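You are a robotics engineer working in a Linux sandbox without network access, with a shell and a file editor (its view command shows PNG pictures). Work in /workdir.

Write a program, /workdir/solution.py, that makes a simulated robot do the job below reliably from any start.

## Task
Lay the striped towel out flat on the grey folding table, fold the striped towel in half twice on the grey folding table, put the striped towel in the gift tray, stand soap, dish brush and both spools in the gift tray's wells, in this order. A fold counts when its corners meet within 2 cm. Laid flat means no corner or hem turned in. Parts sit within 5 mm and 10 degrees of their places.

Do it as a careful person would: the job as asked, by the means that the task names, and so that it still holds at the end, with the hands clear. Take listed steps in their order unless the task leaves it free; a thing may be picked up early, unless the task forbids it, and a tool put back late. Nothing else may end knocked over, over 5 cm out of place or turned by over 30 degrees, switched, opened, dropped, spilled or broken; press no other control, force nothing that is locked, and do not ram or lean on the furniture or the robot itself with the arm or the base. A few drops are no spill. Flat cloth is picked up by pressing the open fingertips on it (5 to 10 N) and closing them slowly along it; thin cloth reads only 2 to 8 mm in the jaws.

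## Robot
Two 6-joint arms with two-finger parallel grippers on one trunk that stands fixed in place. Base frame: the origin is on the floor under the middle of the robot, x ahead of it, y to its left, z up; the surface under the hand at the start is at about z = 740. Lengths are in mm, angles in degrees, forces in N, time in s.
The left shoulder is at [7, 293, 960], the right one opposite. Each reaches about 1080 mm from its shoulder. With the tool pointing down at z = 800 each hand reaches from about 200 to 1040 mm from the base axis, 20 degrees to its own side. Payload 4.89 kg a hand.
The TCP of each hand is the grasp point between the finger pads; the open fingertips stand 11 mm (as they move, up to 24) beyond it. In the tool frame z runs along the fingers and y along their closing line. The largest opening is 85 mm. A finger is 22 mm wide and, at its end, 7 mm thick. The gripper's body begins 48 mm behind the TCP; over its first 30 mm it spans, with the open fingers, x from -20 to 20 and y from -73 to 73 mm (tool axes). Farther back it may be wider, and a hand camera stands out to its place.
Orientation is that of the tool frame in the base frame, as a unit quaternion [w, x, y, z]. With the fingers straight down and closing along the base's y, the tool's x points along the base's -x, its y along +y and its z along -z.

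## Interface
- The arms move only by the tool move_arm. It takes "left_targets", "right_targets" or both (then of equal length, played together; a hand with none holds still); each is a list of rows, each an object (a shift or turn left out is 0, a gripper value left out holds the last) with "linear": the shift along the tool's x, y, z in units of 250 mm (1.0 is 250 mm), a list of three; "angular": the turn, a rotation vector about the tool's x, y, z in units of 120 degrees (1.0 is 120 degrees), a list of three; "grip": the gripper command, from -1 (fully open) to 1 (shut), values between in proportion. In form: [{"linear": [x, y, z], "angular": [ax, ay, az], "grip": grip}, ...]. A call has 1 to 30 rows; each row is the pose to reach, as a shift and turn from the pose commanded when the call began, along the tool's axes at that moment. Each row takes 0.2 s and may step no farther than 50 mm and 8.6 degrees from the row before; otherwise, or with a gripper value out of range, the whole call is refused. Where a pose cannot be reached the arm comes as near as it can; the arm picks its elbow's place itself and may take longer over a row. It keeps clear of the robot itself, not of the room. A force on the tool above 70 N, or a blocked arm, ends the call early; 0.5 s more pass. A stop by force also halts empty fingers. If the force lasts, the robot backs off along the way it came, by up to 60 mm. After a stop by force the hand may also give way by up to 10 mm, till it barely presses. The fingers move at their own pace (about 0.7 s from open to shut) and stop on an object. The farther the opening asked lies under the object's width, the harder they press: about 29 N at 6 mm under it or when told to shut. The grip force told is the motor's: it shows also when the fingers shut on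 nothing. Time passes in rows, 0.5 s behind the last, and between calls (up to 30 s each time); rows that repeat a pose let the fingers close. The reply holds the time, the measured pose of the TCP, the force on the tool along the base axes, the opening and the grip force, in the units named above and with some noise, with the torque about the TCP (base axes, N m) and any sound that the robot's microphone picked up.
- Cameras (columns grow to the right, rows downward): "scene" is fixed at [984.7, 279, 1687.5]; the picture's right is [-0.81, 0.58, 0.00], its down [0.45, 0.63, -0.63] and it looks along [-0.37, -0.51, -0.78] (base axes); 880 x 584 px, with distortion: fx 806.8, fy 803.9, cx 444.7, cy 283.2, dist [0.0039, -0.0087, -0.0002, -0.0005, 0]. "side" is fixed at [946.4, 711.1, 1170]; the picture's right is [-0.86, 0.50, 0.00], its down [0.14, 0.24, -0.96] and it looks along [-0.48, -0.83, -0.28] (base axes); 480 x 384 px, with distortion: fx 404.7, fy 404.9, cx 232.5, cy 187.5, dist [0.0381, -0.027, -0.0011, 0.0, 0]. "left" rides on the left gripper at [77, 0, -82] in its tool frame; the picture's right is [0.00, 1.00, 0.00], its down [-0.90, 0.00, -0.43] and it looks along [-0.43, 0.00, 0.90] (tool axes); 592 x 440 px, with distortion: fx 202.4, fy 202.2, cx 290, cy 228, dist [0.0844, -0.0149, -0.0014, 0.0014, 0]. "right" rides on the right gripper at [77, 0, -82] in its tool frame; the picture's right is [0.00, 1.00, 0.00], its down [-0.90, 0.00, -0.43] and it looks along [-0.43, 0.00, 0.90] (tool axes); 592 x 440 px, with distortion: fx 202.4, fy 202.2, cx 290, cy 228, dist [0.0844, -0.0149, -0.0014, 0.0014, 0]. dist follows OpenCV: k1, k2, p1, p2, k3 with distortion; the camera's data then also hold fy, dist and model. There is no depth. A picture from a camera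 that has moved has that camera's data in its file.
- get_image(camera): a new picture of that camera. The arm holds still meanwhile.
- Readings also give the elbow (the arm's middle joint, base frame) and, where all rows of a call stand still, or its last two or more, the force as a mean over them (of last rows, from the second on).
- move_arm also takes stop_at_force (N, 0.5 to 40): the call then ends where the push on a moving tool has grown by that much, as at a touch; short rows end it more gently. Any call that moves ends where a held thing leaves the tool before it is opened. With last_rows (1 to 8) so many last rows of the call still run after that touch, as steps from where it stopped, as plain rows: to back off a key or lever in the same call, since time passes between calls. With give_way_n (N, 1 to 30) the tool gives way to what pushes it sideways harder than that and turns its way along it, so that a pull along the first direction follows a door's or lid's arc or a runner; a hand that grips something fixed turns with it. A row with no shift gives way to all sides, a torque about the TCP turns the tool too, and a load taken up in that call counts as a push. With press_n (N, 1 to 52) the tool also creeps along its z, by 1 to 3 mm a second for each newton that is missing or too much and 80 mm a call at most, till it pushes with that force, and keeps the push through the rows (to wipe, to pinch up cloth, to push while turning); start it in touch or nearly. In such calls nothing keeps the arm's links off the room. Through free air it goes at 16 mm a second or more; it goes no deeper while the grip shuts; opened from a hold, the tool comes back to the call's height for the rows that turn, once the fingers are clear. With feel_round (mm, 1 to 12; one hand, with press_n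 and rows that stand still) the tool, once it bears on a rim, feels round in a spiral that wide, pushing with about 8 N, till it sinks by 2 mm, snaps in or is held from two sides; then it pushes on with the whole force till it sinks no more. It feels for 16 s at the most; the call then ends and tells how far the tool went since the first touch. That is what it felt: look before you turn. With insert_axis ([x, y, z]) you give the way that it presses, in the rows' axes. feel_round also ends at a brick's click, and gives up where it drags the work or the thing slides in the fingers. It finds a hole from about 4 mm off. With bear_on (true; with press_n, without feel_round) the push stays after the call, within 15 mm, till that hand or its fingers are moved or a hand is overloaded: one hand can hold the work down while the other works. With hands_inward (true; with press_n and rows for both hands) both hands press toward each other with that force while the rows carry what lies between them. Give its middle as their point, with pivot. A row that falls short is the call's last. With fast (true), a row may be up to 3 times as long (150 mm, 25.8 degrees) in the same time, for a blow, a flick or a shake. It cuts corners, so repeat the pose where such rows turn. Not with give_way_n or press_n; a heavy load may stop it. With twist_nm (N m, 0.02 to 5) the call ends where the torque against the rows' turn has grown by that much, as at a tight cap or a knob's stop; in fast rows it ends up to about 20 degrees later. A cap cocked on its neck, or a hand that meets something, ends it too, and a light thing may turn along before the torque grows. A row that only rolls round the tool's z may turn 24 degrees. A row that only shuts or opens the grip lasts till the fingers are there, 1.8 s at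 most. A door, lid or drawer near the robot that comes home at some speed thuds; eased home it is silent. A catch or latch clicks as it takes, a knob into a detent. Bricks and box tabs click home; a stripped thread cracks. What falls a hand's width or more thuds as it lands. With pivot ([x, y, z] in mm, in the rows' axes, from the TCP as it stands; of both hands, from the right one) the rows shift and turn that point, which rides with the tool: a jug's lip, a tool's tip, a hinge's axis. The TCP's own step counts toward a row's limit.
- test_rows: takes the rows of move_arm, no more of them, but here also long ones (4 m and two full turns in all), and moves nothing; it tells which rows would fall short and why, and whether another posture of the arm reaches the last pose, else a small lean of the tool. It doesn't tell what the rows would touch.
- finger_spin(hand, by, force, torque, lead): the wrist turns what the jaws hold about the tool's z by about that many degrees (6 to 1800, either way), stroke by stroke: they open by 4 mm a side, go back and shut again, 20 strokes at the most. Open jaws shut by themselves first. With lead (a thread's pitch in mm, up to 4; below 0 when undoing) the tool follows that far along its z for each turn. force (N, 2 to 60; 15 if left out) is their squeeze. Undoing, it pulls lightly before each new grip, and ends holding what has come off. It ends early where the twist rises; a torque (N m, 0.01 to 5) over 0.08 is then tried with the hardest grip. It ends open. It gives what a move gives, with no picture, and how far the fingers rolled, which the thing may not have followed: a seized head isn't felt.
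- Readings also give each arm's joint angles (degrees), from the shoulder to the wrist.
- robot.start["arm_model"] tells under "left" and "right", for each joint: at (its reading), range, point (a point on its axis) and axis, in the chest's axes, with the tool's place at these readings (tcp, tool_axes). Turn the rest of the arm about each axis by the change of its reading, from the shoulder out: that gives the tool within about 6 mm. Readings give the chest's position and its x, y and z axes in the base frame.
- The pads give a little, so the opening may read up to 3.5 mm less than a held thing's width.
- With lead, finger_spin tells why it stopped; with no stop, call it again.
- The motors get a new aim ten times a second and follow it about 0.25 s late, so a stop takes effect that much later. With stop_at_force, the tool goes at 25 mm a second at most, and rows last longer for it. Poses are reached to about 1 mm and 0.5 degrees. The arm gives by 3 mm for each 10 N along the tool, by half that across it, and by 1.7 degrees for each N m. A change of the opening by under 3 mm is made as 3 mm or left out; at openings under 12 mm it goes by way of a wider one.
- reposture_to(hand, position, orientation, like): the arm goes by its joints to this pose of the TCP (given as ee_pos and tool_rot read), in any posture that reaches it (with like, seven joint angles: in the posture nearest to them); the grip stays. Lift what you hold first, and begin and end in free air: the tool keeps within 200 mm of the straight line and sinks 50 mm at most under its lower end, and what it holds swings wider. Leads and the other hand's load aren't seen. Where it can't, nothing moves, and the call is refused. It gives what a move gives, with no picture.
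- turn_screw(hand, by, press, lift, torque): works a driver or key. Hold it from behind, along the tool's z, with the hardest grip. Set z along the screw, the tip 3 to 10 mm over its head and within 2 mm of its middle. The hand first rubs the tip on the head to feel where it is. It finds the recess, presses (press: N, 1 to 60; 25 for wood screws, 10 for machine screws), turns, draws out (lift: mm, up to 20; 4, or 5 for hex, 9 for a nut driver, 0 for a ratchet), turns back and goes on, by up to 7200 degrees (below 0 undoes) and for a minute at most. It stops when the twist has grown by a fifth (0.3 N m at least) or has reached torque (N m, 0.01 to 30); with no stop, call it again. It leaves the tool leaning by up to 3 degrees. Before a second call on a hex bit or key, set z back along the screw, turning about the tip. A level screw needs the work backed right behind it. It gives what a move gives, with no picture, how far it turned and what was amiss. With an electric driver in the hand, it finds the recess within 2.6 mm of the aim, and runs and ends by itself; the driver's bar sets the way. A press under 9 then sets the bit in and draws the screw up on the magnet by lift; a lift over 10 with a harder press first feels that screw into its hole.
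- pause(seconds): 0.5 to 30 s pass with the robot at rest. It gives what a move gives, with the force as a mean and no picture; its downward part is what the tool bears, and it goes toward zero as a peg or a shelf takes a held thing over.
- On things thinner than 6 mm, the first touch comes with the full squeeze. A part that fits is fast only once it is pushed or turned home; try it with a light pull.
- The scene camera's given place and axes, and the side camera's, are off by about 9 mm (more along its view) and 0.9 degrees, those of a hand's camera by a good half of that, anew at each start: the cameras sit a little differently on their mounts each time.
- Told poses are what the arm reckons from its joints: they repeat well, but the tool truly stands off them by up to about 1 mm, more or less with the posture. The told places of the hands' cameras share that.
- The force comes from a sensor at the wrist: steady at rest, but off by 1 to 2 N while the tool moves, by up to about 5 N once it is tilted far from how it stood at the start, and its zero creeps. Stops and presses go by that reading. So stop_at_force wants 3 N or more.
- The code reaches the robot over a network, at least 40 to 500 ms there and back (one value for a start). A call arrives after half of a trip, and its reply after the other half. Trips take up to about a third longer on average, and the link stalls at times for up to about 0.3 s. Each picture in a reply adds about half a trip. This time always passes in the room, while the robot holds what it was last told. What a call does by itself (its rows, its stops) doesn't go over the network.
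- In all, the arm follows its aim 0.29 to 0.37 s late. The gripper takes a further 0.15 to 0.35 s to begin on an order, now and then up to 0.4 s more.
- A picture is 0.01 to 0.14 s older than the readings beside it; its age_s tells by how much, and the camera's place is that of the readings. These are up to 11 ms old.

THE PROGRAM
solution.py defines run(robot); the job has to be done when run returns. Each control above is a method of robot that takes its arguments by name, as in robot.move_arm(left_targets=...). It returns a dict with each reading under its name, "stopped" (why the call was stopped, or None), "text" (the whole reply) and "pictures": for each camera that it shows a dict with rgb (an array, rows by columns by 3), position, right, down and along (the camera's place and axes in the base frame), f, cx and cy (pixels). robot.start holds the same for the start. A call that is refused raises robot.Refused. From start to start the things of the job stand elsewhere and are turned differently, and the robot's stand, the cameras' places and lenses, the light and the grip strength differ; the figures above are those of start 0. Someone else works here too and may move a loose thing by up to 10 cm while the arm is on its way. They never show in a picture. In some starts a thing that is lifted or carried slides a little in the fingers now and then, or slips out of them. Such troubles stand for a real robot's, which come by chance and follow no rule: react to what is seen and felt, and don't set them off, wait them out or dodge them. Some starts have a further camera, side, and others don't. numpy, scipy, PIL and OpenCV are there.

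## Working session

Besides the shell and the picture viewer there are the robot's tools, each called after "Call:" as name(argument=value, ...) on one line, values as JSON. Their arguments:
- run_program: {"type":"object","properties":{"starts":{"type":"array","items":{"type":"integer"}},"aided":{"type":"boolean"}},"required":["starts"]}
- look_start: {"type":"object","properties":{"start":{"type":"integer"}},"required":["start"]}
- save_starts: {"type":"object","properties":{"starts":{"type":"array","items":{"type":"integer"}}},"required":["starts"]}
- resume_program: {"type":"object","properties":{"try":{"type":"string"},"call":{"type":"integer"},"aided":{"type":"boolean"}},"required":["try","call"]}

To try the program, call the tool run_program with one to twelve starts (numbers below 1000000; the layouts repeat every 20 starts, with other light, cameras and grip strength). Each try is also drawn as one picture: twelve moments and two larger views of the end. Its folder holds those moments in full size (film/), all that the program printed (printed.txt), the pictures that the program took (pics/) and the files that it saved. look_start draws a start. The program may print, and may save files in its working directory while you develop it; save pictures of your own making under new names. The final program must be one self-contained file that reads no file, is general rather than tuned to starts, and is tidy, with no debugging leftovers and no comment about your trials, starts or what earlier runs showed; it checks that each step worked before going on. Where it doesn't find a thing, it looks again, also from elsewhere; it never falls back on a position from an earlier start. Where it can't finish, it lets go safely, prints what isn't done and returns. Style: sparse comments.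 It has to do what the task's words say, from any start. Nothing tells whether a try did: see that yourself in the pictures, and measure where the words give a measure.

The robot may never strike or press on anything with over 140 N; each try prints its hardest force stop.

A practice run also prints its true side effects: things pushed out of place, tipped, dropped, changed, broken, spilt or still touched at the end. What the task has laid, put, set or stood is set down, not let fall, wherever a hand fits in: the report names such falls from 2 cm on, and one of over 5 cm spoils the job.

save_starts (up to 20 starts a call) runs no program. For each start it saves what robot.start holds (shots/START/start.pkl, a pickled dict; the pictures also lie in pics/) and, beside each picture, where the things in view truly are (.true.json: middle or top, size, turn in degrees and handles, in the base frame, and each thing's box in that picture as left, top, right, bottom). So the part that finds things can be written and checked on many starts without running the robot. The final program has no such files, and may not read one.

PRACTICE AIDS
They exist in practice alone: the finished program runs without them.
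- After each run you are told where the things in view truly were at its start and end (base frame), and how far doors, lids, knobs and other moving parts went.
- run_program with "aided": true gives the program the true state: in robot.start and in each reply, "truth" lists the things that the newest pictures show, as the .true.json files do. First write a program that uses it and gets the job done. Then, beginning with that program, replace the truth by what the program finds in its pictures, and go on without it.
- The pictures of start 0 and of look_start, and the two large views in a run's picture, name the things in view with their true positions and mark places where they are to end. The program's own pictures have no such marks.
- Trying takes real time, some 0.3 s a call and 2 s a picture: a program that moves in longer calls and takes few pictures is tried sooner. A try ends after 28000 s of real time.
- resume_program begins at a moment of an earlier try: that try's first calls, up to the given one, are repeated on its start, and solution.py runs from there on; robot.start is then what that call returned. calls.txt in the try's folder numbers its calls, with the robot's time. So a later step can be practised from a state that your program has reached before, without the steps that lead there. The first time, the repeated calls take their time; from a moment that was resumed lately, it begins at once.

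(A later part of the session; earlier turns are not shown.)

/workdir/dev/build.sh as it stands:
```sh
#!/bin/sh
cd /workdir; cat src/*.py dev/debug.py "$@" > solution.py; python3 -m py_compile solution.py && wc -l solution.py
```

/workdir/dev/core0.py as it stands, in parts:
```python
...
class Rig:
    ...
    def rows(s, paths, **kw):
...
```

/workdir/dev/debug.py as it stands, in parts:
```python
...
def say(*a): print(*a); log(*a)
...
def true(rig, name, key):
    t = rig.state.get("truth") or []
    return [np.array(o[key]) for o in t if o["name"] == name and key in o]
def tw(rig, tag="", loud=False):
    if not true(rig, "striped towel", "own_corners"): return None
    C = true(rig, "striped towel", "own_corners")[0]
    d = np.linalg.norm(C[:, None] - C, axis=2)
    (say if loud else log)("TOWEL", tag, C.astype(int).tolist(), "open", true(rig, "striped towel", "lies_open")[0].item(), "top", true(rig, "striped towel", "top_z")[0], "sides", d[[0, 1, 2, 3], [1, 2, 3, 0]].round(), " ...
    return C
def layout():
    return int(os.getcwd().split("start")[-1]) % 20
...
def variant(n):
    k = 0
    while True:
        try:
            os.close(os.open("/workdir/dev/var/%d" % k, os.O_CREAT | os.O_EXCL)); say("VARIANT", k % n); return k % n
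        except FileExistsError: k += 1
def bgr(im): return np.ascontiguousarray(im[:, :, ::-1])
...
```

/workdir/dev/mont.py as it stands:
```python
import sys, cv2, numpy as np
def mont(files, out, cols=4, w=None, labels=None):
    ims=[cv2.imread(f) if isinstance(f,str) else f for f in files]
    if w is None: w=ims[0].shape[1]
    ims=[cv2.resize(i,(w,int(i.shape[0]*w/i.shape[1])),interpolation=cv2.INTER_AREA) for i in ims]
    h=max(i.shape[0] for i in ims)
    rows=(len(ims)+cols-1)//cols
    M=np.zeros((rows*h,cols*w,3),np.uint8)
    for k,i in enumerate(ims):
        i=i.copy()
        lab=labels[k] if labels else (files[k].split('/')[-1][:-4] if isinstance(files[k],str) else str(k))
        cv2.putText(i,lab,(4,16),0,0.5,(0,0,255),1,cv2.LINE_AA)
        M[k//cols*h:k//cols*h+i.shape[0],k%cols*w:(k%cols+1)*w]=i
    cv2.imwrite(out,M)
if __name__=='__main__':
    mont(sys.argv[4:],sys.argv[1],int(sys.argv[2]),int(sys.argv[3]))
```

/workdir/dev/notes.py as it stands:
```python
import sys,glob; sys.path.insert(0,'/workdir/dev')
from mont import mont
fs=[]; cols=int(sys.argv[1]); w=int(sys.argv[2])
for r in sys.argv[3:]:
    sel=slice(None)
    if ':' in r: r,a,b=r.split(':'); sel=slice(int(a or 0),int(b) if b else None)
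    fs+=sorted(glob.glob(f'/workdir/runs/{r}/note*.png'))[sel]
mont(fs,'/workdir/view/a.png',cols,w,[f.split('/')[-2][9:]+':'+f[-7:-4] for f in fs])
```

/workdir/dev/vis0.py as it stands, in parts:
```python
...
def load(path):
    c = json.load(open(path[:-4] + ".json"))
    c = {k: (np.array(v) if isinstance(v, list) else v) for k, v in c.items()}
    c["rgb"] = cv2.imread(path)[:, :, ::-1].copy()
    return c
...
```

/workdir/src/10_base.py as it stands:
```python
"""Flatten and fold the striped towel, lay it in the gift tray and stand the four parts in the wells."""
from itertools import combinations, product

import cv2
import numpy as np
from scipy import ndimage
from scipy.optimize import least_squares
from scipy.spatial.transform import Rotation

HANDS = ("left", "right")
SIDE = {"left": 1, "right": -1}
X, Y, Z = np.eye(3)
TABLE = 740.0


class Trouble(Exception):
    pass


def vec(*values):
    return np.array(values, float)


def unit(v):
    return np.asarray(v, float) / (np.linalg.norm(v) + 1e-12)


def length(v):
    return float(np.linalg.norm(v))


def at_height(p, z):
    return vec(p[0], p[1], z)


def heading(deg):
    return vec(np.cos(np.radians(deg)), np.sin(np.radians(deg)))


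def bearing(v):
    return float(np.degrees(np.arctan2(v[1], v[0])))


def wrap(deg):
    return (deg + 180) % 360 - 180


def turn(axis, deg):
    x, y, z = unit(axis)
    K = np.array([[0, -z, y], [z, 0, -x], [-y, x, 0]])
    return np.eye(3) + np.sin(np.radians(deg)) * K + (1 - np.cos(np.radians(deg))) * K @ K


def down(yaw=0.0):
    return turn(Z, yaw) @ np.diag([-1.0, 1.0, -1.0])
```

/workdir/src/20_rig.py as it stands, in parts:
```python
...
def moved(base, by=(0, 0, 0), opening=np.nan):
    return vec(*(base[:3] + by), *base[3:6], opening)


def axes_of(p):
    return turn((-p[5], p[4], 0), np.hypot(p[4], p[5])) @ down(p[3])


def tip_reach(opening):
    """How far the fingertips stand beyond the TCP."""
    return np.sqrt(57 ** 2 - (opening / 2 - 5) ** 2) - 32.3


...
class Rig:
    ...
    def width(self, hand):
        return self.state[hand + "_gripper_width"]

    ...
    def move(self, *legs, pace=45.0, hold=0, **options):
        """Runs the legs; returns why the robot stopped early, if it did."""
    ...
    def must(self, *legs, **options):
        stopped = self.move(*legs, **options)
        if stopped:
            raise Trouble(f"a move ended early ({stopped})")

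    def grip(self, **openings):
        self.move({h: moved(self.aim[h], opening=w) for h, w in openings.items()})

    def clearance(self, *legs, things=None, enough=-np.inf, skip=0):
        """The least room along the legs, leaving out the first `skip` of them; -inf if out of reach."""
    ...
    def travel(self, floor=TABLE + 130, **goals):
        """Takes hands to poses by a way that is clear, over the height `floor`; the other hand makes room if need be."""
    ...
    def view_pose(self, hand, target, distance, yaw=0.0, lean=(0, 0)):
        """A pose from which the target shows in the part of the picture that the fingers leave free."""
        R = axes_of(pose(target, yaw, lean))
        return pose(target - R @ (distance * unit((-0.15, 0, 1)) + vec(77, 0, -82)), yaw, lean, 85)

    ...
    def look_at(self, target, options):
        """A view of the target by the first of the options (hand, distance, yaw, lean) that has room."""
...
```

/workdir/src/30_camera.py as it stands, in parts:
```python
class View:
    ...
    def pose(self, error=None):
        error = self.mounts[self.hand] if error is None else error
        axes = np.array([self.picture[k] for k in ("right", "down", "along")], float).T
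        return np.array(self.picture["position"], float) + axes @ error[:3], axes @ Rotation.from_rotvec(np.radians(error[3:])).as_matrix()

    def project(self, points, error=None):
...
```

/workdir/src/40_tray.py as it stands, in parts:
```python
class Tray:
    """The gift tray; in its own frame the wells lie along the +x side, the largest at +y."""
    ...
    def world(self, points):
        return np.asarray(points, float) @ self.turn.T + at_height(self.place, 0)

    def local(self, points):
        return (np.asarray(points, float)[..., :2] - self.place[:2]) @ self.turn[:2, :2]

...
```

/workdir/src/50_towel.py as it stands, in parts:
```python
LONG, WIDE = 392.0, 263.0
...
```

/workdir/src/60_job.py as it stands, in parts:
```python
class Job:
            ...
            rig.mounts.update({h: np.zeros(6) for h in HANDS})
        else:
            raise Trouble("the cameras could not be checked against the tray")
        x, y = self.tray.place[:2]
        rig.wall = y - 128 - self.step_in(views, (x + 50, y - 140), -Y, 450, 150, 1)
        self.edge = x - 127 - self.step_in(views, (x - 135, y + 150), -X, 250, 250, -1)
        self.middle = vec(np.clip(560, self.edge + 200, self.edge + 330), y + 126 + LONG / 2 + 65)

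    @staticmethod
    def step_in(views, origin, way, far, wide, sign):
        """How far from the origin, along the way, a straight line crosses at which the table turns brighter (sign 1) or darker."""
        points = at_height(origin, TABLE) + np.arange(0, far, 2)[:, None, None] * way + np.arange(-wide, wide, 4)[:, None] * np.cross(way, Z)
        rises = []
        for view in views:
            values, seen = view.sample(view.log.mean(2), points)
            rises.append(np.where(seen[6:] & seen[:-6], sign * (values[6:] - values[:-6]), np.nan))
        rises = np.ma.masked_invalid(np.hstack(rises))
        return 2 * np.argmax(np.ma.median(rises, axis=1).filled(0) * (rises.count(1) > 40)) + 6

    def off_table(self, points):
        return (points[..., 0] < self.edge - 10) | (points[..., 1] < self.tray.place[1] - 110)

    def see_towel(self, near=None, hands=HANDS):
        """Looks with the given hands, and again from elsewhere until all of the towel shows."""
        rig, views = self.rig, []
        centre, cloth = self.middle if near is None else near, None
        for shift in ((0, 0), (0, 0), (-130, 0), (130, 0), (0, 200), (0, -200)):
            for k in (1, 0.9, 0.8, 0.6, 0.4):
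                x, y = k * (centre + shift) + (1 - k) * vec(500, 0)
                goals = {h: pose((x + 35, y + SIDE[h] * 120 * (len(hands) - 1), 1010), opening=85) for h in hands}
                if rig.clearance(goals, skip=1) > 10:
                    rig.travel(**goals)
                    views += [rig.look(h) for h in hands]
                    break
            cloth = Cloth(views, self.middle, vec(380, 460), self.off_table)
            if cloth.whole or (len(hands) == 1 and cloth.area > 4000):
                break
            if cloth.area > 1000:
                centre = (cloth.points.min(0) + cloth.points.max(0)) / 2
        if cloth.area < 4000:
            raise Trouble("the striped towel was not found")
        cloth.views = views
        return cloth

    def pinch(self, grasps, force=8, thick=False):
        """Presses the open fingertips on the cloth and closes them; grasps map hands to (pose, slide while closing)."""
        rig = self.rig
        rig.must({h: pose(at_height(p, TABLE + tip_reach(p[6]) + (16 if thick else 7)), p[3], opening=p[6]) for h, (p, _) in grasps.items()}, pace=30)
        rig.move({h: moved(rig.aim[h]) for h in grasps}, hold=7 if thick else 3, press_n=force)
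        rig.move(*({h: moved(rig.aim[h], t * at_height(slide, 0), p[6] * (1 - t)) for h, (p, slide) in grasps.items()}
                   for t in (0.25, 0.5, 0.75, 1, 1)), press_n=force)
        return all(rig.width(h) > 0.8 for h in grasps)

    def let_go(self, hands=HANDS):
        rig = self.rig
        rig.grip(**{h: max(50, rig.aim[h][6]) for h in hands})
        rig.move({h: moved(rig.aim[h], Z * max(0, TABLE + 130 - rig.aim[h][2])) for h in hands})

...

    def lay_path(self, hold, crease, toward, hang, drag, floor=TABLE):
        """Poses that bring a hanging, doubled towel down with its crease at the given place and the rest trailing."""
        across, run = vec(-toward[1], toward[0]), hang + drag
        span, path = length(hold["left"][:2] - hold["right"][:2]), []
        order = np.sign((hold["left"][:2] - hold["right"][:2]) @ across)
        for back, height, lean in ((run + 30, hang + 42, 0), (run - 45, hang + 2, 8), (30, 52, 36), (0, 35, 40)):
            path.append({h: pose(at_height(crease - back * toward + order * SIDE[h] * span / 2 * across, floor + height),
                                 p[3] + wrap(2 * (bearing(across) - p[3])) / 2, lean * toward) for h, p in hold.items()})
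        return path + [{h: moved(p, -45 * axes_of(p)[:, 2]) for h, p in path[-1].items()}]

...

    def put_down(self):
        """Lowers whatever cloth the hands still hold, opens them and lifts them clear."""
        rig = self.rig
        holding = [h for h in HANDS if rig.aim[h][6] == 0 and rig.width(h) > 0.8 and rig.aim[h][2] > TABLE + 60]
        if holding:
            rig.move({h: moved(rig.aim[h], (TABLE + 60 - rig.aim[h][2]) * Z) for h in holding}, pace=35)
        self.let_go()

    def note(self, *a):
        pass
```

```bash
cd /workdir; rm -f dev/var/*; cat >> dev/debug.py <<'E'
def resumed(robot, run):
    job = Job(robot); rig = job.rig
    place, mounts, rig.wall, job.edge, job.middle, _ = pickle.load(open(f"/workdir/runs/{run}_start{os.getcwd().split('start')[-1]}/job.pkl", "rb"))
    job.tray = Tray(*place); rig.mounts.update(mounts)
    return job, rig
E
cat > dev/e4.py <<'E'
def run(robot):
    job, rig = resumed(robot, "019")
    rig.move({"left": moved(rig.aim["left"])})
    trials = [(26, 8, 3), (40, 8, 8), (54, 6, 12), (26, 14, 3), (40, 14, 4), (54, 12, 12), (26, 5, 4), (40, 5, 8), (54, 20, 4), (26, 20, 4), (76, 8, 12), (54, 12, 4)]
    if layout() % 2 == 0 or layout() == 9: trials = trials[6:] + trials[:6]
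    for w, f, n in trials:
        C = tw(rig)
        m = C[:, :2].mean(0); across = unit(C[0, :2] + C[1, :2] - C[2, :2] - C[3, :2]); way = vec(-across[1], across[0]); way *= np.sign(way[1])
        hold = {h: pose(at_height(m - k * way, TABLE + 40), wrap(bearing(way) - 90) - 90 * SIDE[h], opening=w) for h, k in zip(HANDS, (22, 170))}
        rig.travel(TABLE + 50, **{h: moved(p, 10 * Z, w) for h, p in hold.items()})
        rig.must({h: pose(at_height(p, TABLE + tip_reach(w) + 9), p[3], opening=w) for h, p in hold.items()}, pace=30)
        rig.move({h: moved(rig.aim[h]) for h in HANDS}, hold=5, press_n=f)
        t0 = rig.state["clock"]
        rig.move(*({h: moved(rig.aim[h], opening=o) for h in HANDS} for o in [*np.linspace(w, 13, n)[1:], 0, 0]), press_n=f)
        w1 = [rig.width(h) for h in HANDS]; t1 = rig.state["clock"]; C1 = tw(rig)
        base = dict(rig.aim)
        rig.move({h: moved(rig.aim[h], 18 * Z) for h in HANDS}, hold=2); w2 = [rig.width(h) for h in HANDS]
        rig.move({h: moved(base[h], -2 * Z) for h in HANDS}); rig.move({h: moved(rig.aim[h]) for h in HANDS}, hold=3, press_n=8)
        rig.move(*({h: moved(rig.aim[h], (tip_reach(o) - tip_reach(0)) * Z, o) for h in HANDS} for o in np.linspace(16, min(w + 10, 85), 5)), press_n=8)
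        rig.move({h: moved(rig.aim[h], 35 * Z) for h in HANDS}); C2 = tw(rig)
        say((w, f, n), np.round(w1, 1), np.round(w2, 1), "%.1fs" % (t1 - t0), "moved", np.abs(C1 - C)[:, 0].astype(int), "after", np.abs(C2[[0, 1], 0] - C2[[3, 2], 0]).astype(int))
E
dev/build.sh dev/e4.py; for s in 2 9; do grep FOLD1 runs/019_start$s/printed.txt | cut -c1-10; grep -B1 -A1 get_image runs/019_start$s/calls.txt | tail -14 | tr '\n' ';'; echo; done
```

```text
972 solution.py
234 FOLD1 
105 228.7 s move_arm;106 229.0 s get_image;107 229.4 s get_image;108 230.9 s move_arm;109 231.2 s get_image;110 231.7 s get_image;111 233.6 s move_arm;112 233.9 s get_image;113 234.4 s get_image;114 239.8 s move_arm;--;124 271.6 s move_arm;125 271.9 s get_image;126 272.3 s get_image;
202 FOLD1 
108 197.3 s move_arm;109 197.3 s get_image;110 197.4 s get_image;111 199.3 s move_arm;112 199.3 s get_image;113 199.4 s get_image;114 201.7 s move_arm;115 201.7 s get_image;116 201.8 s get_image;117 207.8 s move_arm;--;127 237.5 s move_arm;128 237.6 s get_image;129 237.7 s get_image;
```

Call:
resume_program(try="019_start5", call=80, aided=true)

```text
start 5: the program ran to its end; ended at 408 s after 109 calls; force stops 0; side effects: none; picture: runs/020_start5/film.png
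truly, at the start (base frame, mm): striped towel middle [613.0, 53.0, 764.0], its own corners [[554.0, 149.0, 741.0], [664.0, 82.0, 741.0], [523.0, -2.0, 741.0], [615.0, 147.0, 763.0]], 19% lying open; grey folding table top [738.0, 103.0, 740.0], turned -90.0 degrees; gift tray top [558.0, -262.0, 745.0], turned -90.0 degrees; round soap middle [822.0, -435.0, 757.0], turned 140.0 degrees; dish brush middle [583.0, -441.0, 771.0], turned -10.0 degrees; yarn spool middle [517.0, -545.0, 765.0], turned -147.0 degrees; yarn spool middle [750.0, -428.0, 765.0], turned -102.0 degrees; gift tray middle [592.0, -262.0, 752.0], turned -90.0 degrees
truly, at the end (base frame, mm): striped towel middle [586.0, 141.0, 743.0], its own corners [[710.0, 241.0, 745.0], [719.0, 228.0, 741.0], [454.0, 235.0, 741.0], [455.0, 231.0, 743.0]], 49% lying open; grey folding table top [738.0, 103.0, 740.0], turned -90.0 degrees; gift tray top [558.0, -262.0, 745.0], turned -90.0 degrees; round soap middle [822.0, -435.0, 757.0], turned 140.0 degrees; dish brush middle [583.0, -441.0, 771.0], turned -10.0 degrees; yarn spool middle [517.0, -545.0, 765.0], turned -147.0 degrees; yarn spool middle [750.0, -428.0, 765.0], turned -102.0 degrees; gift tray middle [592.0, -262.0, 752.0], turned -90.0 degrees; yellow baby jumper middle [928.0, 479.0, 765.0], its own corners (two of the hem, then the upper outer ends) [[886.0, 550.0, 742.0], [993.0, 369.0, 745.0], [979.0, 508.0, 744.0], [970.0, 507.0, 741.0]], the middle of its top edge [965.0, 536.0, 755.0], 21% lying open; folded baby jumper middle [574.0, 651.0, 777.0], turned -89.0 degrees; folded baby jumper middle [573.0, 655.0, 802.0], turned -90.0 degrees; folded baby jumper middle [578.0, 655.0, 752.0], turned -91.0 degrees
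truly, parts that move: right window handle turns from 0 (shut) to 90 (open) degrees: 0 at the start, 0 to 0 on the way, 0 at the end
(26, 8, 3) [0. 2.] [0. 2.] 3.2s moved [1 0 5 5] after [263 265]
(40, 8, 8) [4.4 4.4] [4.4 4.4] 9.0s moved [16 13 19 22] after [258 266]
(54, 6, 12) [9.2 4.8] [9.2 4.8] 9.2s moved [16 16 20 21] after [260 268]
(26, 14, 3) [1.5 4.1] [1.5 2. ] 7.2s moved [ 8  6 18 22] after [232 257]
(40, 14, 4) [7.7 3.6] [6.5 3.6] 3.6s moved [13 11 11  7] after [238 263]
(54, 12, 12) [8.8 4.8] [8.3 3.2] 10.6s moved [15 14 19 17] after [245 265]
(26, 5, 4) [3.6 2.7] [1.5 2. ] 6.8s moved [3 2 4 7] after [236 264]
(40, 5, 8) [3.6 2. ] [3.6 2. ] 5.4s moved [15 14 14 14] after [238 266]
(54, 20, 4) [9.5 4.8] [9.2 3.2] 8.0s moved [16 17 19 12] after [248 264]
(26, 20, 4) [4.8 6. ] [0.  5.3] 7.8s moved [2 3 4 4] after [252 266]
(76, 8, 12) [8.8 4.4] [8.8 4.1] 10.2s moved [29 29 31 29] after [255 267]
(54, 12, 4) [4.4 4.1] [4.4 3.6] 7.9s moved [20 22 24 24] after [255 265]
```

```bash
cd /workdir; cat > dev/e4.py <<'E'
def run(robot):
    job, rig = resumed(robot, "019")
    rig.move({"left": moved(rig.aim["left"])})
    h = "right"; rows = []
    for w, f in [(54, 12), (40, 8), (76, 10), (54, 6)]:
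        C = tw(rig)
        m = C[:, :2].mean(0); across = unit(C[0, :2] + C[1, :2] - C[2, :2] - C[3, :2]); way = vec(-across[1], across[0]); way *= np.sign(way[1])
        p = pose(at_height(m - 16 * way, TABLE + 40), wrap(bearing(way) - 90) + 90, opening=w)
        R = axes_of(pose((0, 0, 0), -90, (0, 48)))
        look = pose(at_height(m, TABLE + 10) - R @ (vec(77, 0, -82) + 0 * X) - 150 * unit(vec(0, -1, -0.75)), -90, (0, 48), 85)
        rig.travel(TABLE + 50, right=moved(p, 10 * Z, w), left=rig.view_pose("left", at_height(m, TABLE + 12), 175, 90, (0, 52)))
        rig.must({h: pose(at_height(p, TABLE + tip_reach(w) + 9), p[3], opening=w)}, pace=30)
        rig.move({h: moved(rig.aim[h])}, hold=5, press_n=f, bear_on=True)
        ims = []
        def snap():
            v = rig.look("left"); u = v.project(at_height(m, TABLE + 12)).astype(int)
            im = cv2.resize(bgr(v.rgb[u[1] - 35:u[1] + 30, u[0] - 55:u[0] + 55]), None, fx=3, fy=3, interpolation=cv2.INTER_CUBIC)
            cv2.putText(im, "%d %d: %.1f" % (w, f, rig.width(h)), (4, 190), 0, 0.5, (0, 0, 255)); ims.append(im)
        for o in (0.7 * w, 0.5 * w, 14, 0):
            rig.move({h: moved(rig.aim[h], opening=o)}, hold=1, press_n=f, bear_on=True); snap()
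        base = rig.aim[h]
        rig.move({h: moved(base, 18 * Z)}, hold=2); snap()
        rig.move({h: moved(base, -2 * Z)}); rig.move({h: moved(rig.aim[h])}, hold=3, press_n=8)
        rig.move(*({h: moved(rig.aim[h], (tip_reach(o) - tip_reach(0)) * Z, o)} for o in np.linspace(16, 85, 5)), press_n=8)
        rig.move({h: moved(rig.aim[h], 35 * Z)})
        rows.append(np.hstack(ims)); cv2.imwrite("cross.png", np.vstack(rows))
E
dev/build.sh dev/e4.py
```

```text
977 solution.py
```

Call:
resume_program(try="019_start5", call=80, aided=true)

```text
start 5: the program ran to its end; ended at 245 s after 69 calls; force stops 0; side effects: none; picture: runs/021_start5/film.png
truly, at the start (base frame, mm): striped towel middle [613.0, 53.0, 764.0], its own corners [[554.0, 149.0, 741.0], [664.0, 82.0, 741.0], [523.0, -2.0, 741.0], [615.0, 147.0, 763.0]], 19% lying open; grey folding table top [738.0, 103.0, 740.0], turned -90.0 degrees; gift tray top [558.0, -262.0, 745.0], turned -90.0 degrees; round soap middle [822.0, -435.0, 757.0], turned 140.0 degrees; dish brush middle [583.0, -441.0, 771.0], turned -10.0 degrees; yarn spool middle [517.0, -545.0, 765.0], turned -147.0 degrees; yarn spool middle [750.0, -428.0, 765.0], turned -102.0 degrees; gift tray middle [592.0, -262.0, 752.0], turned -90.0 degrees
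truly, at the end (base frame, mm): striped towel middle [572.0, 167.0, 744.0], its own corners [[670.0, 289.0, 744.0], [684.0, 274.0, 741.0], [431.0, 241.0, 742.0], [450.0, 247.0, 742.0]], 49% lying open; grey folding table top [738.0, 103.0, 740.0], turned -90.0 degrees; gift tray top [558.0, -262.0, 745.0], turned -90.0 degrees; round soap middle [822.0, -435.0, 757.0], turned 140.0 degrees; dish brush middle [583.0, -441.0, 771.0], turned -10.0 degrees; yarn spool middle [517.0, -545.0, 765.0], turned -147.0 degrees; yarn spool middle [750.0, -428.0, 765.0], turned -102.0 degrees; yellow baby jumper middle [928.0, 479.0, 765.0], its own corners (two of the hem, then the upper outer ends) [[886.0, 550.0, 742.0], [993.0, 369.0, 745.0], [979.0, 508.0, 744.0], [970.0, 507.0, 741.0]], the middle of its top edge [965.0, 536.0, 755.0], 21% lying open
```

View /workdir/runs/021_start5/cross.png

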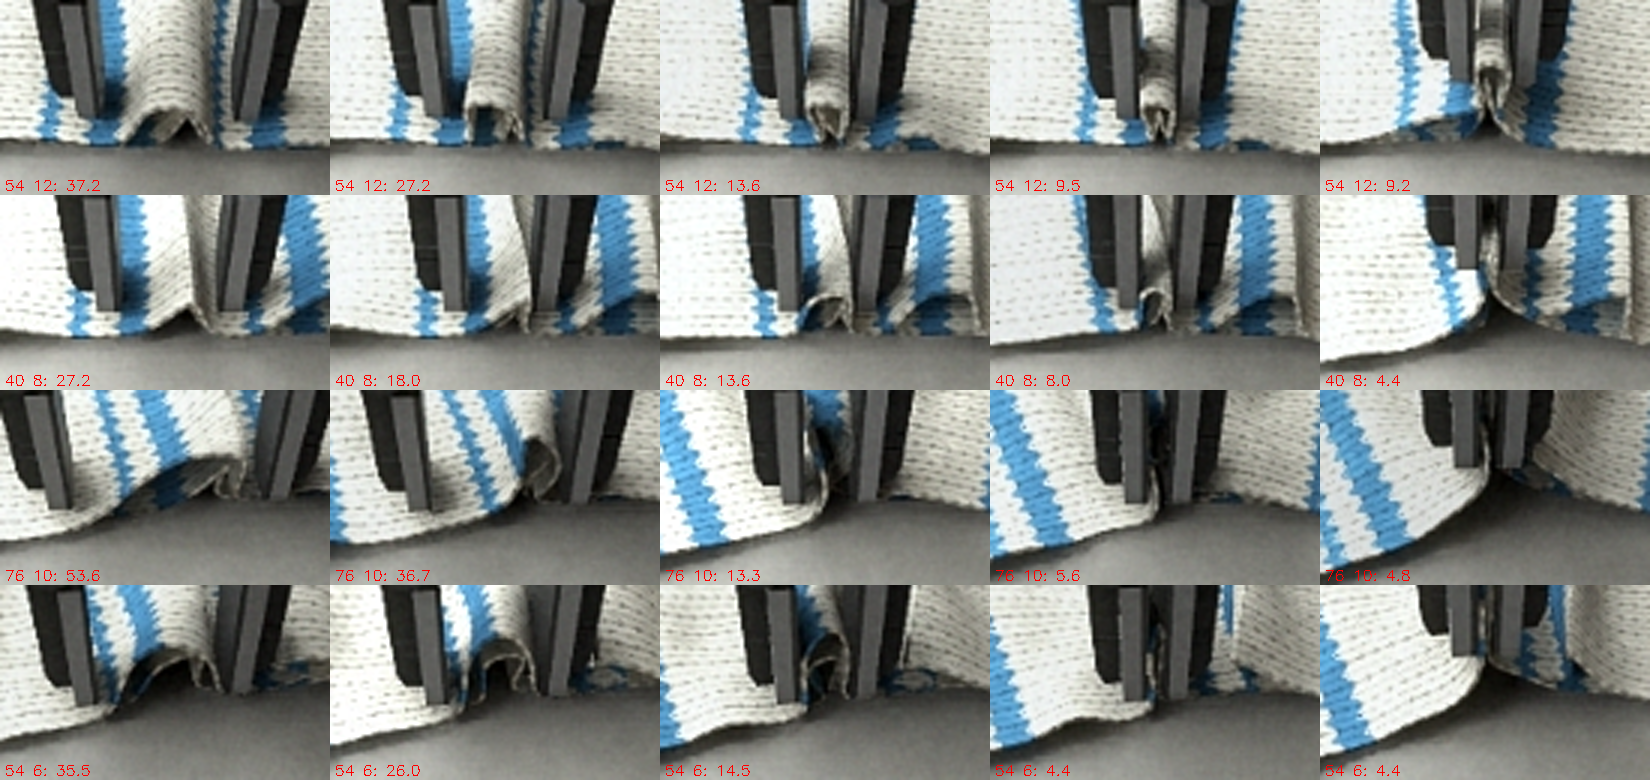

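```bash
cd /workdir; rm -f dev/var/*; python3 - <<'E'
s=open('src/60_job.py').read()
a=s.index("    def lay_path"); b=s.index("    def put_down")
s=s[:a]+'''    @staticmethod
    def lay_path(hold, end, toward, hang, drag, lean, floor=TABLE):
        """Poses that lift a towel which hangs by `hang`, drag it down along `toward` and end at `end`."""
        middle, across = np.mean([p[:2] for p in hold.values()], axis=0), vec(-toward[1], toward[0])
        spin = wrap(4 * (bearing(toward) - next(iter(hold.values()))[3])) / 4
        path = [{h: pose(at_height(p, floor + hang + 60), p[3]) for h, p in hold.items()}]
        for back, height, tilt in ((hang + drag + 35, hang + 55, 0), (hang + drag - 55, hang + 10, 0.2), (30, 52, 0.9), (0, 35, 1)):
            path.append({h: pose(at_height(end - back * toward + (turn(Z, spin)[:2, :2] @ (p[:2] - middle) @ across) * across, floor + height),
                                 p[3] + spin, tilt * lean * toward) for h, p in hold.items()})
        return path

    def fold(self, places, line, toward, centre, half, opening, force):
        """Pinches the middle line, lifts the towel so that its halves hang together, and lays it over."""
        rig, options, hang = self.rig, [], half - opening / 2 + 5
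        for hands, shift, *turns in product(permutations(HANDS, len(places)), (0, 40), *[(0, -180, 180)] * len(places)):
            hold = {h: pose(at_height(p, TABLE + 40), wrap(2 * bearing(line)) / 2 + t, opening=opening) for h, p, t in zip(hands, places, turns)}
            path = self.lay_path(hold, centre + (half / 2 - 7 - shift) * toward, toward, hang, 55, 40)
            path.append({h: moved(p, -45 * axes_of(p)[:, 2]) for h, p in path[-1].items()})
            room = rig.clearance({**rig.HOME, **hold}, *path, skip=1, enough=3)
            options.append((min(room, 30) - (shift + sum(abs(p[3]) for p in hold.values())) / 20 if room > 3 else -np.inf, hold, path))
        room, hold, path = max(options, key=lambda o: o[0])
        if room == -np.inf:
            return False
        rig.travel(**{**rig.HOME, **{h: moved(p, 50 * Z, opening) for h, p in hold.items()}})
        if not self.pinch({h: (p, (0, 0)) for h, p in hold.items()}, force, thick=len(places) == 1):
            return False
        self.note("pinched")
        if rig.move(*path[:2], pace=25, hold=3) or min(map(rig.width, hold)) < 0.8:
            return False
        self.note("hanging")
        if rig.move(*path[2:-1], pace=22):
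            return False
        self.note("laid")
        rig.grip(**{h: 24 for h in hold})
        rig.move(path[-1], pace=15)
        return True

'''+s[b:]
open('src/60_job.py','w').write(s)
E
sed -i 's/import combinations, product/import combinations, permutations, product/' src/10_base.py
cat > dev/e5.py <<'E'
def quad(rig, tag):
    C = tw(rig, tag); say("%.0f" % rig.state["clock"], tag, (C - np.r_[C[:, :2].mean(0), 740]).round().astype(int).tolist(), "max %.0f" % np.linalg.norm(C[:, None] - C, axis=2).max(), "top", true(rig, "striped towel", "top_z")[0], "w", [round(rig.width(h), 1) for h in HANDS])
    return C
def two_folds(job, C, w1=52, w2=66, f2=10):
    rig = job.rig
    a, b = C[[0, 3], :2].mean(0), C[[1, 2], :2].mean(0); d = unit(b - a)
    ok = job.fold([a + 15 * d, b - 15 * d], d, vec(-1, 0), vec(max(540, job.edge + 150), job.middle[1]), WIDE / 2, w1, 8)
    job.put_down(); cloth = job.see_towel(); job.note("fold1 %s" % ok, cloth, [])
    C = tw(rig); say("%.0f FOLD1" % rig.state["clock"], ok, (C[0] - C[3])[:2], (C[1] - C[2])[:2], "len", length(C[0] - C[1]), length(C[2] - C[3]))
    if not ok: return
    m = C[:, :2].mean(0); d = unit(C[0, :2] + C[3, :2] - C[1, :2] - C[2, :2]); way = vec(-d[1], d[0]); way *= -np.sign(way[0])
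    ok = job.fold([m + 60 * way], way, vec(0, 1), vec(max(540, job.edge + 150), job.middle[1] + 20), LONG / 2, w2, f2)
    job.put_down(); cloth = job.see_towel(); job.note("fold2 %s" % ok, cloth, [])
    return quad(rig, "FOLD2"), cloth
def transfer(job, C, w=38, inset=14, k=5, f=10):
    rig = job.rig
    c = C[:, :2].mean(0); mid = true(rig, "striped towel", "centre")[0][:2]
    K = true(rig, "striped towel", "corners")[0][:, :2]
    far = K[np.argsort(-K[:, 0])[:2]]; d = unit(far[0] - far[1]); d *= np.sign(d[1]); way = vec(-d[1], d[0])
    p = c + (190 - inset) * d + k * 13.84 * way
    hold = {"right": pose(at_height(p, TABLE + 40), bearing(d), opening=w)}
    bay = job.tray.world(vec(*Tray.BAY[0], 0))[:2]; toward = job.tray.turn[:2, 1]
    path = job.lay_path(hold, bay + (109 - inset) * toward, toward, 190 - inset, 15, 0, Tray.FLOOR)
    rig.travel(right=moved(hold["right"], 50 * Z, w), left=rig.HOME["left"])
    job.pinch({"right": (hold["right"], (0, 0))}, f, thick=True); quad(rig, "pinched")
    rig.move(moved_all(path[0], 60 * Z), pace=25, hold=3); quad(rig, "hanging")
    rig.move(moved_all(path[1], 60 * Z), path[1], pace=30, hold=4)
    rig.move(*path[2:], pace=22); quad(rig, "laid")
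    rig.move({"right": moved(rig.aim["right"])}, hold=5, press_n=6)
    rig.move(*({"right": moved(rig.aim["right"], (tip_reach(o) - tip_reach(0)) * Z, o)} for o in np.linspace(16, w + 8, 4)), press_n=6)
    job.let_go(["right"]); rig.look_at(at_height(bay, 750), [("right", 280, 0, (0, 0))])
    C = quad(rig, "TRAY"); say("  in bay", job.tray.local(true(rig, "striped towel", "centre")[0]) - Tray.BAY[0])
def moved_all(leg, by): return {h: moved(p, by) for h, p in leg.items()}
def run(robot):
    job, rig = resumed(robot, "019")
    rig.move({"left": moved(rig.aim["left"])})
    C, cloth = two_folds(job, tw(rig))
    transfer(job, C)
E
dev/build.sh dev/e5.py; for s in 5 9 2; do t=$(grep FLAT runs/019_start$s/printed.txt | cut -d' ' -f3); echo $s $t $(awk -v t=$t '$2<=t+0.6 && $4=="move_arm"' runs/019_start$s/calls.txt | tail -1); done
```

```text
990 solution.py
5 126 67 126.0 s move_arm
9 164 95 164.4 s move_arm
2 194 92 193.6 s move_arm
```

Call:
resume_program(try="019_start5", call=67, aided=true)

```text
start 5: the program ran to its end; ended at 230 s after 40 calls; force stops 0; side effects: none; picture: runs/022_start5/film.png
truly, at the start (base frame, mm): striped towel middle [613.0, 53.0, 764.0], its own corners [[554.0, 149.0, 741.0], [664.0, 82.0, 741.0], [523.0, -2.0, 741.0], [615.0, 147.0, 763.0]], 19% lying open; grey folding table top [738.0, 103.0, 740.0], turned -90.0 degrees; gift tray top [558.0, -262.0, 745.0], turned -90.0 degrees; round soap middle [822.0, -435.0, 757.0], turned 140.0 degrees; dish brush middle [583.0, -441.0, 771.0], turned -10.0 degrees; yarn spool middle [517.0, -545.0, 765.0], turned -147.0 degrees; yarn spool middle [750.0, -428.0, 765.0], turned -102.0 degrees; gift tray middle [592.0, -262.0, 752.0], turned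 -90.0 degrees
truly, at the end (base frame, mm): striped towel middle [547.0, -259.0, 760.0], its own corners [[588.0, -310.0, 746.0], [597.0, -334.0, 752.0], [542.0, -380.0, 769.0], [493.0, -368.0, 746.0]], 24% lying open; grey folding table top [738.0, 103.0, 740.0], turned -90.0 degrees; gift tray top [558.0, -262.0, 745.0], turned -90.0 degrees; round soap middle [822.0, -435.0, 757.0], turned 140.0 degrees; dish brush middle [583.0, -441.0, 771.0], turned -10.0 degrees; yarn spool middle [517.0, -545.0, 765.0], turned -147.0 degrees; yarn spool middle [750.0, -428.0, 765.0], turned -102.0 degrees; gift tray middle [592.0, -262.0, 752.0], turned -90.0 degrees; folded baby jumper middle [573.0, 655.0, 802.0], turned -90.0 degrees; folded baby jumper middle [574.0, 651.0, 777.0], turned -89.0 degrees; folded baby jumper middle [578.0, 655.0, 752.0], turned -91.0 degrees
truly, parts that move: right window handle turns from 0 (shut) to 90 (open) degrees: 0 at the start, 0 to 0 on the way, 0 at the end
158 FOLD1 True [2. 4.] [ 6. 12.] len 389.00514135419854 397.0062971792765
190 FOLD2 [[-4, 10, 1], [17, 0, 5], [15, -16, 1], [-29, 6, 1]] max 50 top 762.0 w [85.2, 85.2]
206 pinched [[-4, 8, 1], [18, 1, 5], [14, -18, 1], [-28, 8, 1]] max 49 top 784.0 w [85.2, 2.4]
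209 hanging [[30, 36, 68], [22, -57, 113], [-24, -11, 49], [-28, 31, 43]] max 123 top 1025.0 w [85.2, 2.0]
219 laid [[37, 33, 6], [44, 11, 14], [-18, -29, 31], [-63, -14, 6]] max 110 top 789.0 w [85.2, 2.0]
230 TRAY [[33, 38, 6], [42, 14, 12], [-13, -32, 29], [-62, -20, 6]] max 111 top 788.0 w [85.2, 85.2]
  in bay [-11.6   2.2]
```

Call:
resume_program(try="019_start9", call=95, aided=true)

```text
start 9: the program ran to its end; ended at 263 s after 40 calls; force stops 0; side effects: none; picture: runs/023_start9/film.png
truly, at the start (base frame, mm): striped towel middle [579.0, -21.0, 762.0], its own corners [[502.0, 84.0, 741.0], [603.0, 45.0, 741.0], [506.0, -117.0, 747.0], [662.0, 24.0, 741.0]], 23% lying open; grey folding table top [738.0, 103.0, 740.0], turned -90.0 degrees; gift tray top [558.0, -262.0, 745.0], turned -90.0 degrees; round soap middle [860.0, -472.0, 757.0], turned 157.0 degrees; dish brush middle [774.0, -472.0, 771.0], turned 66.0 degrees; yarn spool middle [621.0, -457.0, 765.0], turned -164.0 degrees; yarn spool middle [425.0, -507.0, 765.0], turned -87.0 degrees; gift tray middle [592.0, -262.0, 752.0], turned -90.0 degrees
truly, at the end (base frame, mm): striped towel middle [547.0, -250.0, 756.0], its own corners [[619.0, -307.0, 746.0], [606.0, -335.0, 746.0], [607.0, -347.0, 746.0], [580.0, -317.0, 746.0]], 24% lying open; grey folding table top [738.0, 103.0, 740.0], turned -90.0 degrees; gift tray top [558.0, -262.0, 745.0], turned -90.0 degrees; round soap middle [860.0, -472.0, 757.0], turned 157.0 degrees; dish brush middle [774.0, -472.0, 771.0], turned 66.0 degrees; yarn spool middle [621.0, -457.0, 765.0], turned -164.0 degrees; yarn spool middle [425.0, -507.0, 765.0], turned -87.0 degrees; gift tray middle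 [592.0, -262.0, 752.0], turned -90.0 degrees; folded baby jumper middle [574.0, 655.0, 802.0], turned -90.0 degrees; folded baby jumper middle [574.0, 651.0, 777.0], turned -89.0 degrees; folded baby jumper middle [578.0, 655.0, 752.0], turned -91.0 degrees
196 FOLD1 True [-1. 11.] [12.  4.] len 396.32310051270036 389.01670915270466
229 FOLD2 [[9, -3, 1], [-2, -14, 1], [-2, -17, 5], [-4, 35, 1]] max 52 top 764.0 w [85.1, 85.1]
240 pinched [[8, -5, 1], [-2, -15, 1], [1, -11, 5], [-6, 30, 1]] max 45 top 767.0 w [85.1, 4.4]
244 hanging [[10, 6, 120], [3, -2, 123], [9, -20, 135], [-23, 15, 101]] max 58 top 1032.0 w [85.1, 3.9]
253 laid [[16, 20, 6], [3, -9, 6], [4, -21, 6], [-23, 9, 6]] max 43 top 782.0 w [85.1, 3.9]
263 TRAY [[16, 20, 6], [3, -8, 6], [4, -20, 6], [-23, 10, 6]] max 42 top 773.0 w [85.1, 85.1]
  in bay [-10.   11.2]
```

Call:
resume_program(try="019_start2", call=92, aided=true)

```text
start 2: the program ran to its end; ended at 305 s after 40 calls; force stops 0; side effects: none; picture: runs/024_start2/film.png
truly, at the start (base frame, mm): striped towel middle [537.0, 15.0, 762.0], its own corners [[460.0, 127.0, 741.0], [566.0, 61.0, 741.0], [478.0, -38.0, 756.0], [626.0, 54.0, 742.0]], 22% lying open; grey folding table top [688.0, 53.0, 740.0], turned -90.0 degrees; gift tray top [508.0, -312.0, 745.0], turned -90.0 degrees; round soap middle [749.0, -568.0, 757.0], turned 105.0 degrees; dish brush middle [601.0, -586.0, 771.0], turned -84.0 degrees; yarn spool middle [527.0, -500.0, 765.0], turned -33.0 degrees; yarn spool middle [894.0, -323.0, 765.0], turned -30.0 degrees; gift tray middle [542.0, -312.0, 752.0], turned -90.0 degrees
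truly, at the end (base frame, mm): striped towel middle [495.0, -306.0, 756.0], its own corners [[428.0, -447.0, 769.0], [510.0, -430.0, 753.0], [553.0, -366.0, 746.0], [562.0, -333.0, 746.0]], 29% lying open; grey folding table top [688.0, 53.0, 740.0], turned -90.0 degrees; gift tray top [508.0, -312.0, 745.0], turned -90.0 degrees; round soap middle [749.0, -568.0, 757.0], turned 105.0 degrees; dish brush middle [601.0, -586.0, 771.0], turned -84.0 degrees; yarn spool middle [541.0, -465.0, 756.0], turned -12.0 degrees; yarn spool middle [894.0, -323.0, 765.0], turned -30.0 degrees; gift tray middle [542.0, -312.0, 752.0], turned -90.0 degrees; folded baby jumper middle [523.0, 605.0, 802.0], turned -90.0 degrees; folded baby jumper middle [524.0, 601.0, 777.0], turned -89.0 degrees; folded baby jumper middle [528.0, 605.0, 752.0], turned -91.0 degrees
228 FOLD1 True [7. 0.] [-7. -4.] len 394.2600664536037 390.0461511154802
263 FOLD2 [[6, 4, 4], [-20, -18, 3], [14, 0, 7], [0, 14, 1]] max 38 top 766.0 w [85.3, 85.3]
279 pinched [[5, 3, 5], [-19, -19, 3], [14, 2, 6], [0, 13, 1]] max 39 top 765.0 w [85.3, 2.3]
283 hanging [[-47, 7, 23], [-10, -50, 60], [22, -11, 125], [36, 53, 81]] max 124 top 1030.0 w [85.3, 2.3]
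293 laid [[-86, -49, 28], [-3, -33, 18], [40, 26, 6], [50, 56, 6]] max 173 top 785.0 w [85.3, 2.3]
305 TRAY [[-85, -53, 29], [-3, -36, 13], [40, 28, 6], [49, 61, 6]] max 177 top 786.0 w [85.3, 85.3]
  in bay [-12.9   4.5]
```

```bash
cd /workdir; python3 dev/notes.py 6 300 022_start5 023_start9 024_start2; for r in 022_start5 023_start9 024_start2; do grep -E "TOWEL .*(pinched|hanging|laid)|\{'press_n'|'pace': 25" runs/$r/log.txt | head -10 | sed -E 's/ open.*//; s/f\[[^]]*\]//g; s/ l\[[^]]*\]//g' | cut -c1-150; done; ls runs/023_start9/film
```

```text
  [141.9|18.1s] {'press_n': 8} None l p[593.5 308.8 765.6] y88  w2.7 r p[584.9 -51.1 766.4] y89  w6.5
TOWEL 142s pinched [[700, 327, 743], [693, -65, 744], [476, -70, 741], [488, 326, 741]]
  [145.3|9.0s] {'pace': 25, 'hold': 3} None l p[681.8 306.4 904.3] y90  w2.7 r p[682.5 -55.6 903.8] y90  w6.0
TOWEL 145s hanging [[686, 325, 773], [701, -63, 770], [700, -75, 773], [678, 320, 774]]
TOWEL 149s laid [[602, 324, 745], [604, -66, 745], [597, -78, 741], [600, 320, 742]]
  [173.4|20.2s] {'press_n': 10} None l p[542.  125.2 766.3] y-0  w6.5
TOWEL 173s pinched [[602, 297, 745], [603, -38, 745], [596, -52, 741], [600, 293, 742]]
  [177.8|15.7s] {'pace': 25, 'hold': 3} None l p[539.7 -21.8 961.6] y0  w3.2
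TOWEL 178s hanging [[591, -8, 764], [601, -55, 778], [597, -54, 758], [572, -25, 759]]
TOWEL 182s laid [[585, 67, 741], [606, 59, 745], [604, 42, 741], [560, 65, 741]]
  [180.7|16.6s] {'press_n': 8} None l p[582.7 304.5 765.5] y-88  w3.7 r p[593.3 -55.3 765. ] y-88  w7.1
TOWEL 181s pinched [[474, 323, 741], [481, -72, 747], [702, -70, 741], [687, 322, 743]]
  [183.9|7.2s] {'pace': 25, 'hold': 3} None l p[682.1 306.5 903.5] y-90  w3.7 r p[681.5 -55.1 903.7] y-90  w3.2
TOWEL 184s hanging [[678, 328, 771], [680, -66, 762], [688, -70, 773], [690, 318, 776]]
TOWEL 187s laid [[600, 330, 741], [616, -66, 741], [604, -71, 743], [601, 319, 745]]
  [212.2|17.7s] {'press_n': 10} None l p[545.9 126.9 765.9] y1  w3.2
TOWEL 212s pinched [[604, 298, 741], [622, -33, 741], [612, -37, 743], [604, 287, 745]]
  [216.4|11.3s] {'pace': 25, 'hold': 3} None l p[539.3 -21.7 961.3] y0  w3.2
TOWEL 216s hanging [[621, -21, 775], [608, -46, 774], [605, -56, 775], [607, -15, 779]]
TOWEL 220s laid [[617, 68, 741], [606, 57, 741], [606, 54, 744], [604, 106, 741]]
  [210.4|13.9s] {'press_n': 8} None l p[558.1 256.  765.4] y-89  w7.6 r p[ 563.6 -106.1  765.1] y-89  w4.8
TOWEL 210s pinched [[446, 269, 747], [462, -125, 741], [671, -124, 741], [667, 271, 748]]
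  [214.2|8.3s] {'pace': 25, 'hold': 3} None l p[681.5 257.5 904.1] y-90  w3.1 r p[ 681.9 -104.6  903.2] y-90  w2.7
TOWEL 214s hanging [[677, 270, 764], [665, -112, 774], [678, -120, 772], [692, 271, 777]]
TOWEL 218s laid [[609, 271, 741], [595, -123, 743], [603, -121, 744], [602, 270, 750]]
  [244.6|15.7s] {'press_n': 10} None l p[542.5  76.2 765.4] y-1  w3.6
TOWEL 245s pinched [[606, 245, 741], [599, -97, 744], [605, -90, 744], [599, 244, 750]]
  [249.2|9.4s] {'pace': 25, 'hold': 3} None l p[540.1 -71.1 961.2] y0  w3.1
TOWEL 249s hanging [[596, -61, 765], [577, -82, 754], [603, -99, 771], [591, -46, 771]]
TOWEL 253s laid [[598, 7, 745], [573, -14, 743], [605, 3, 747], [593, 18, 741]]
00_0s.png
01_17s.png
02_44s.png
03_60s.png
04_79s.png
05_96s.png
06_119s.png
07_145s.png
08_171s.png
09_192s.png
10_229s.png
11_263s.png
```

View /workdir/view/a.png

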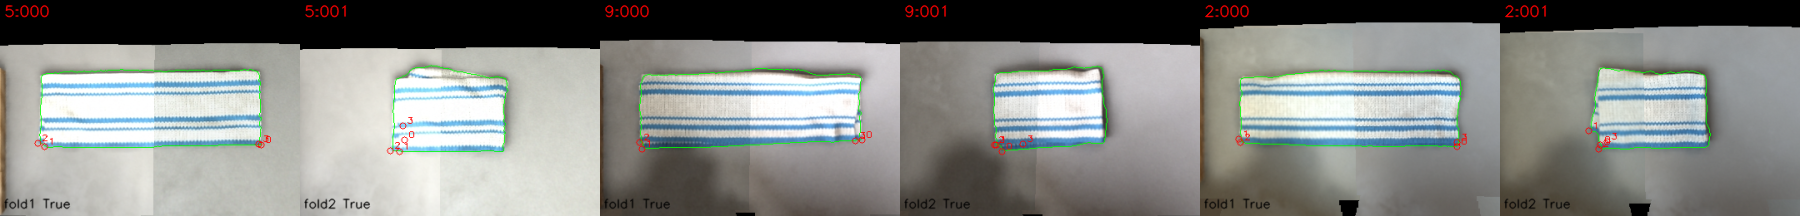

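```bash
cd /workdir; rm -f dev/var/*; cat >> dev/debug.py <<'E'
def quad(rig, tag):
    C = tw(rig, tag); say(tag, (C - np.r_[C[:, :2].mean(0), C[:, 2].min()]).round().astype(int).tolist().__repr__().replace(" ", ""), "max %.0f" % np.linalg.norm(C[:, None] - C, axis=2).max(), "top %.0f" % true(rig, "striped towel", "top_z")[0], "w", *[round(rig.width(h), 1) for h in HANDS])
    return C
def moved_all(leg, by): return {h: moved(p, by) for h, p in leg.items()}
E
cat > dev/e6.py <<'E'
def run(robot):
    job, rig = resumed(robot, "019")
    rig.move({"left": moved(rig.aim["left"])})
    kind, d = [("pin", 35), ("pin", 49), ("pin", 63), ("spat", 0)][variant(4)]
    C = quad(rig, "start")
    K = true(rig, "striped towel", "corners")[0][:, :2]
    near = K[np.argsort(K[:, 0])[:2]]; near = near[np.argsort(-near[:, 1])]; line = unit(near[0] - near[1]); inward = vec(line[1], -line[0])
    ends = {"left": near[0] - 22 * line, "right": near[1] + 24 * line}
    bay = job.tray.world(vec(*Tray.BAY[0], 0))[:2]; toward = -job.tray.turn[:2, 0]
    if kind == "pin":
        w = d + 10
        hold = {h: pose(at_height(p + (d - w / 2) * inward, TABLE + 40), bearing(inward) - 90 * SIDE[h], opening=w) for h, p in ends.items()}
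        rig.travel(**{h: moved(p, 50 * Z, w) for h, p in hold.items()})
        job.pinch({h: (p, w / 2 * inward) for h, p in hold.items()}, 8, thick=True)
        hold = {h: moved(rig.aim[h]) for h in HANDS}
        hang = 131 - d + 8
        path = job.lay_path(hold, bay + (64 - d) * toward, toward, hang, 50, 0, Tray.FLOOR)
    else:
        w = 44
        hold = {h: pose(at_height(p, TABLE), bearing(inward) - 90 * SIDE[h], -48 * inward, opening=w) for h, p in ends.items()}
        def at(h, ahead, w, up=0):
            z = axes_of(hold[h])[:, 2]; c = unit(np.cross(np.cross(z, -Z), z))
            return moved(hold[h], at_height(ahead * inward, 7 + up) - tip_reach(w) * z - w / 2 * c, w)
        rig.travel(**{h: at(h, -15, w, 50) for h in HANDS})
        rig.move({h: at(h, -15, w) for h in HANDS}, pace=25); rig.move({h: at(h, 22, w) for h in HANDS}, pace=8); quad(rig, "under")
        rig.move(*({h: at(h, 22 + k, o) for h in HANDS} for k, o in ((3, 32), (6, 22), (9, 13), (12, 0), (12, 0))))
        hold = {h: moved(rig.aim[h]) for h in HANDS}; hang = 120
        path = job.lay_path(hold, bay + 56 * toward, toward, hang, 50, 40, Tray.FLOOR)
    quad(rig, "pinched")
    rig.move(moved_all(path[0], 30 * Z), pace=25, hold=3); quad(rig, "hanging")
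    rig.move(moved_all(path[1], 30 * Z), moved_all(path[1], 14 * Z), pace=30, hold=3)
    rig.move(moved_all(path[2], 10 * Z), *path[3:], pace=22); quad(rig, "laid")
    if kind == "pin":
        rig.move({h: moved(rig.aim[h]) for h in HANDS}, hold=5, press_n=6)
        rig.move(*({h: moved(rig.aim[h], at_height(o / 2 * toward, tip_reach(o) - tip_reach(0)), o) for h in HANDS} for o in np.linspace(16, d + 4, 4)), press_n=6)
    else:
        rig.grip(left=24, right=24); rig.move({h: moved(p, -45 * axes_of(p)[:, 2]) for h, p in path[-1].items()}, pace=15)
    rig.move({h: moved(rig.aim[h], 90 * Z) for h in HANDS})
    v = rig.look_at(at_height(bay, 750), [("right", 250, 0, (0, 0))]); cv2.imwrite("end.png", bgr(v.rgb)[40:300, 140:440])
    quad(rig, "TRAY"); say("  in bay", job.tray.local(true(rig, "striped towel", "centre")[0]) - Tray.BAY[0])
E
dev/build.sh dev/e6.py
```

```text
996 solution.py
```

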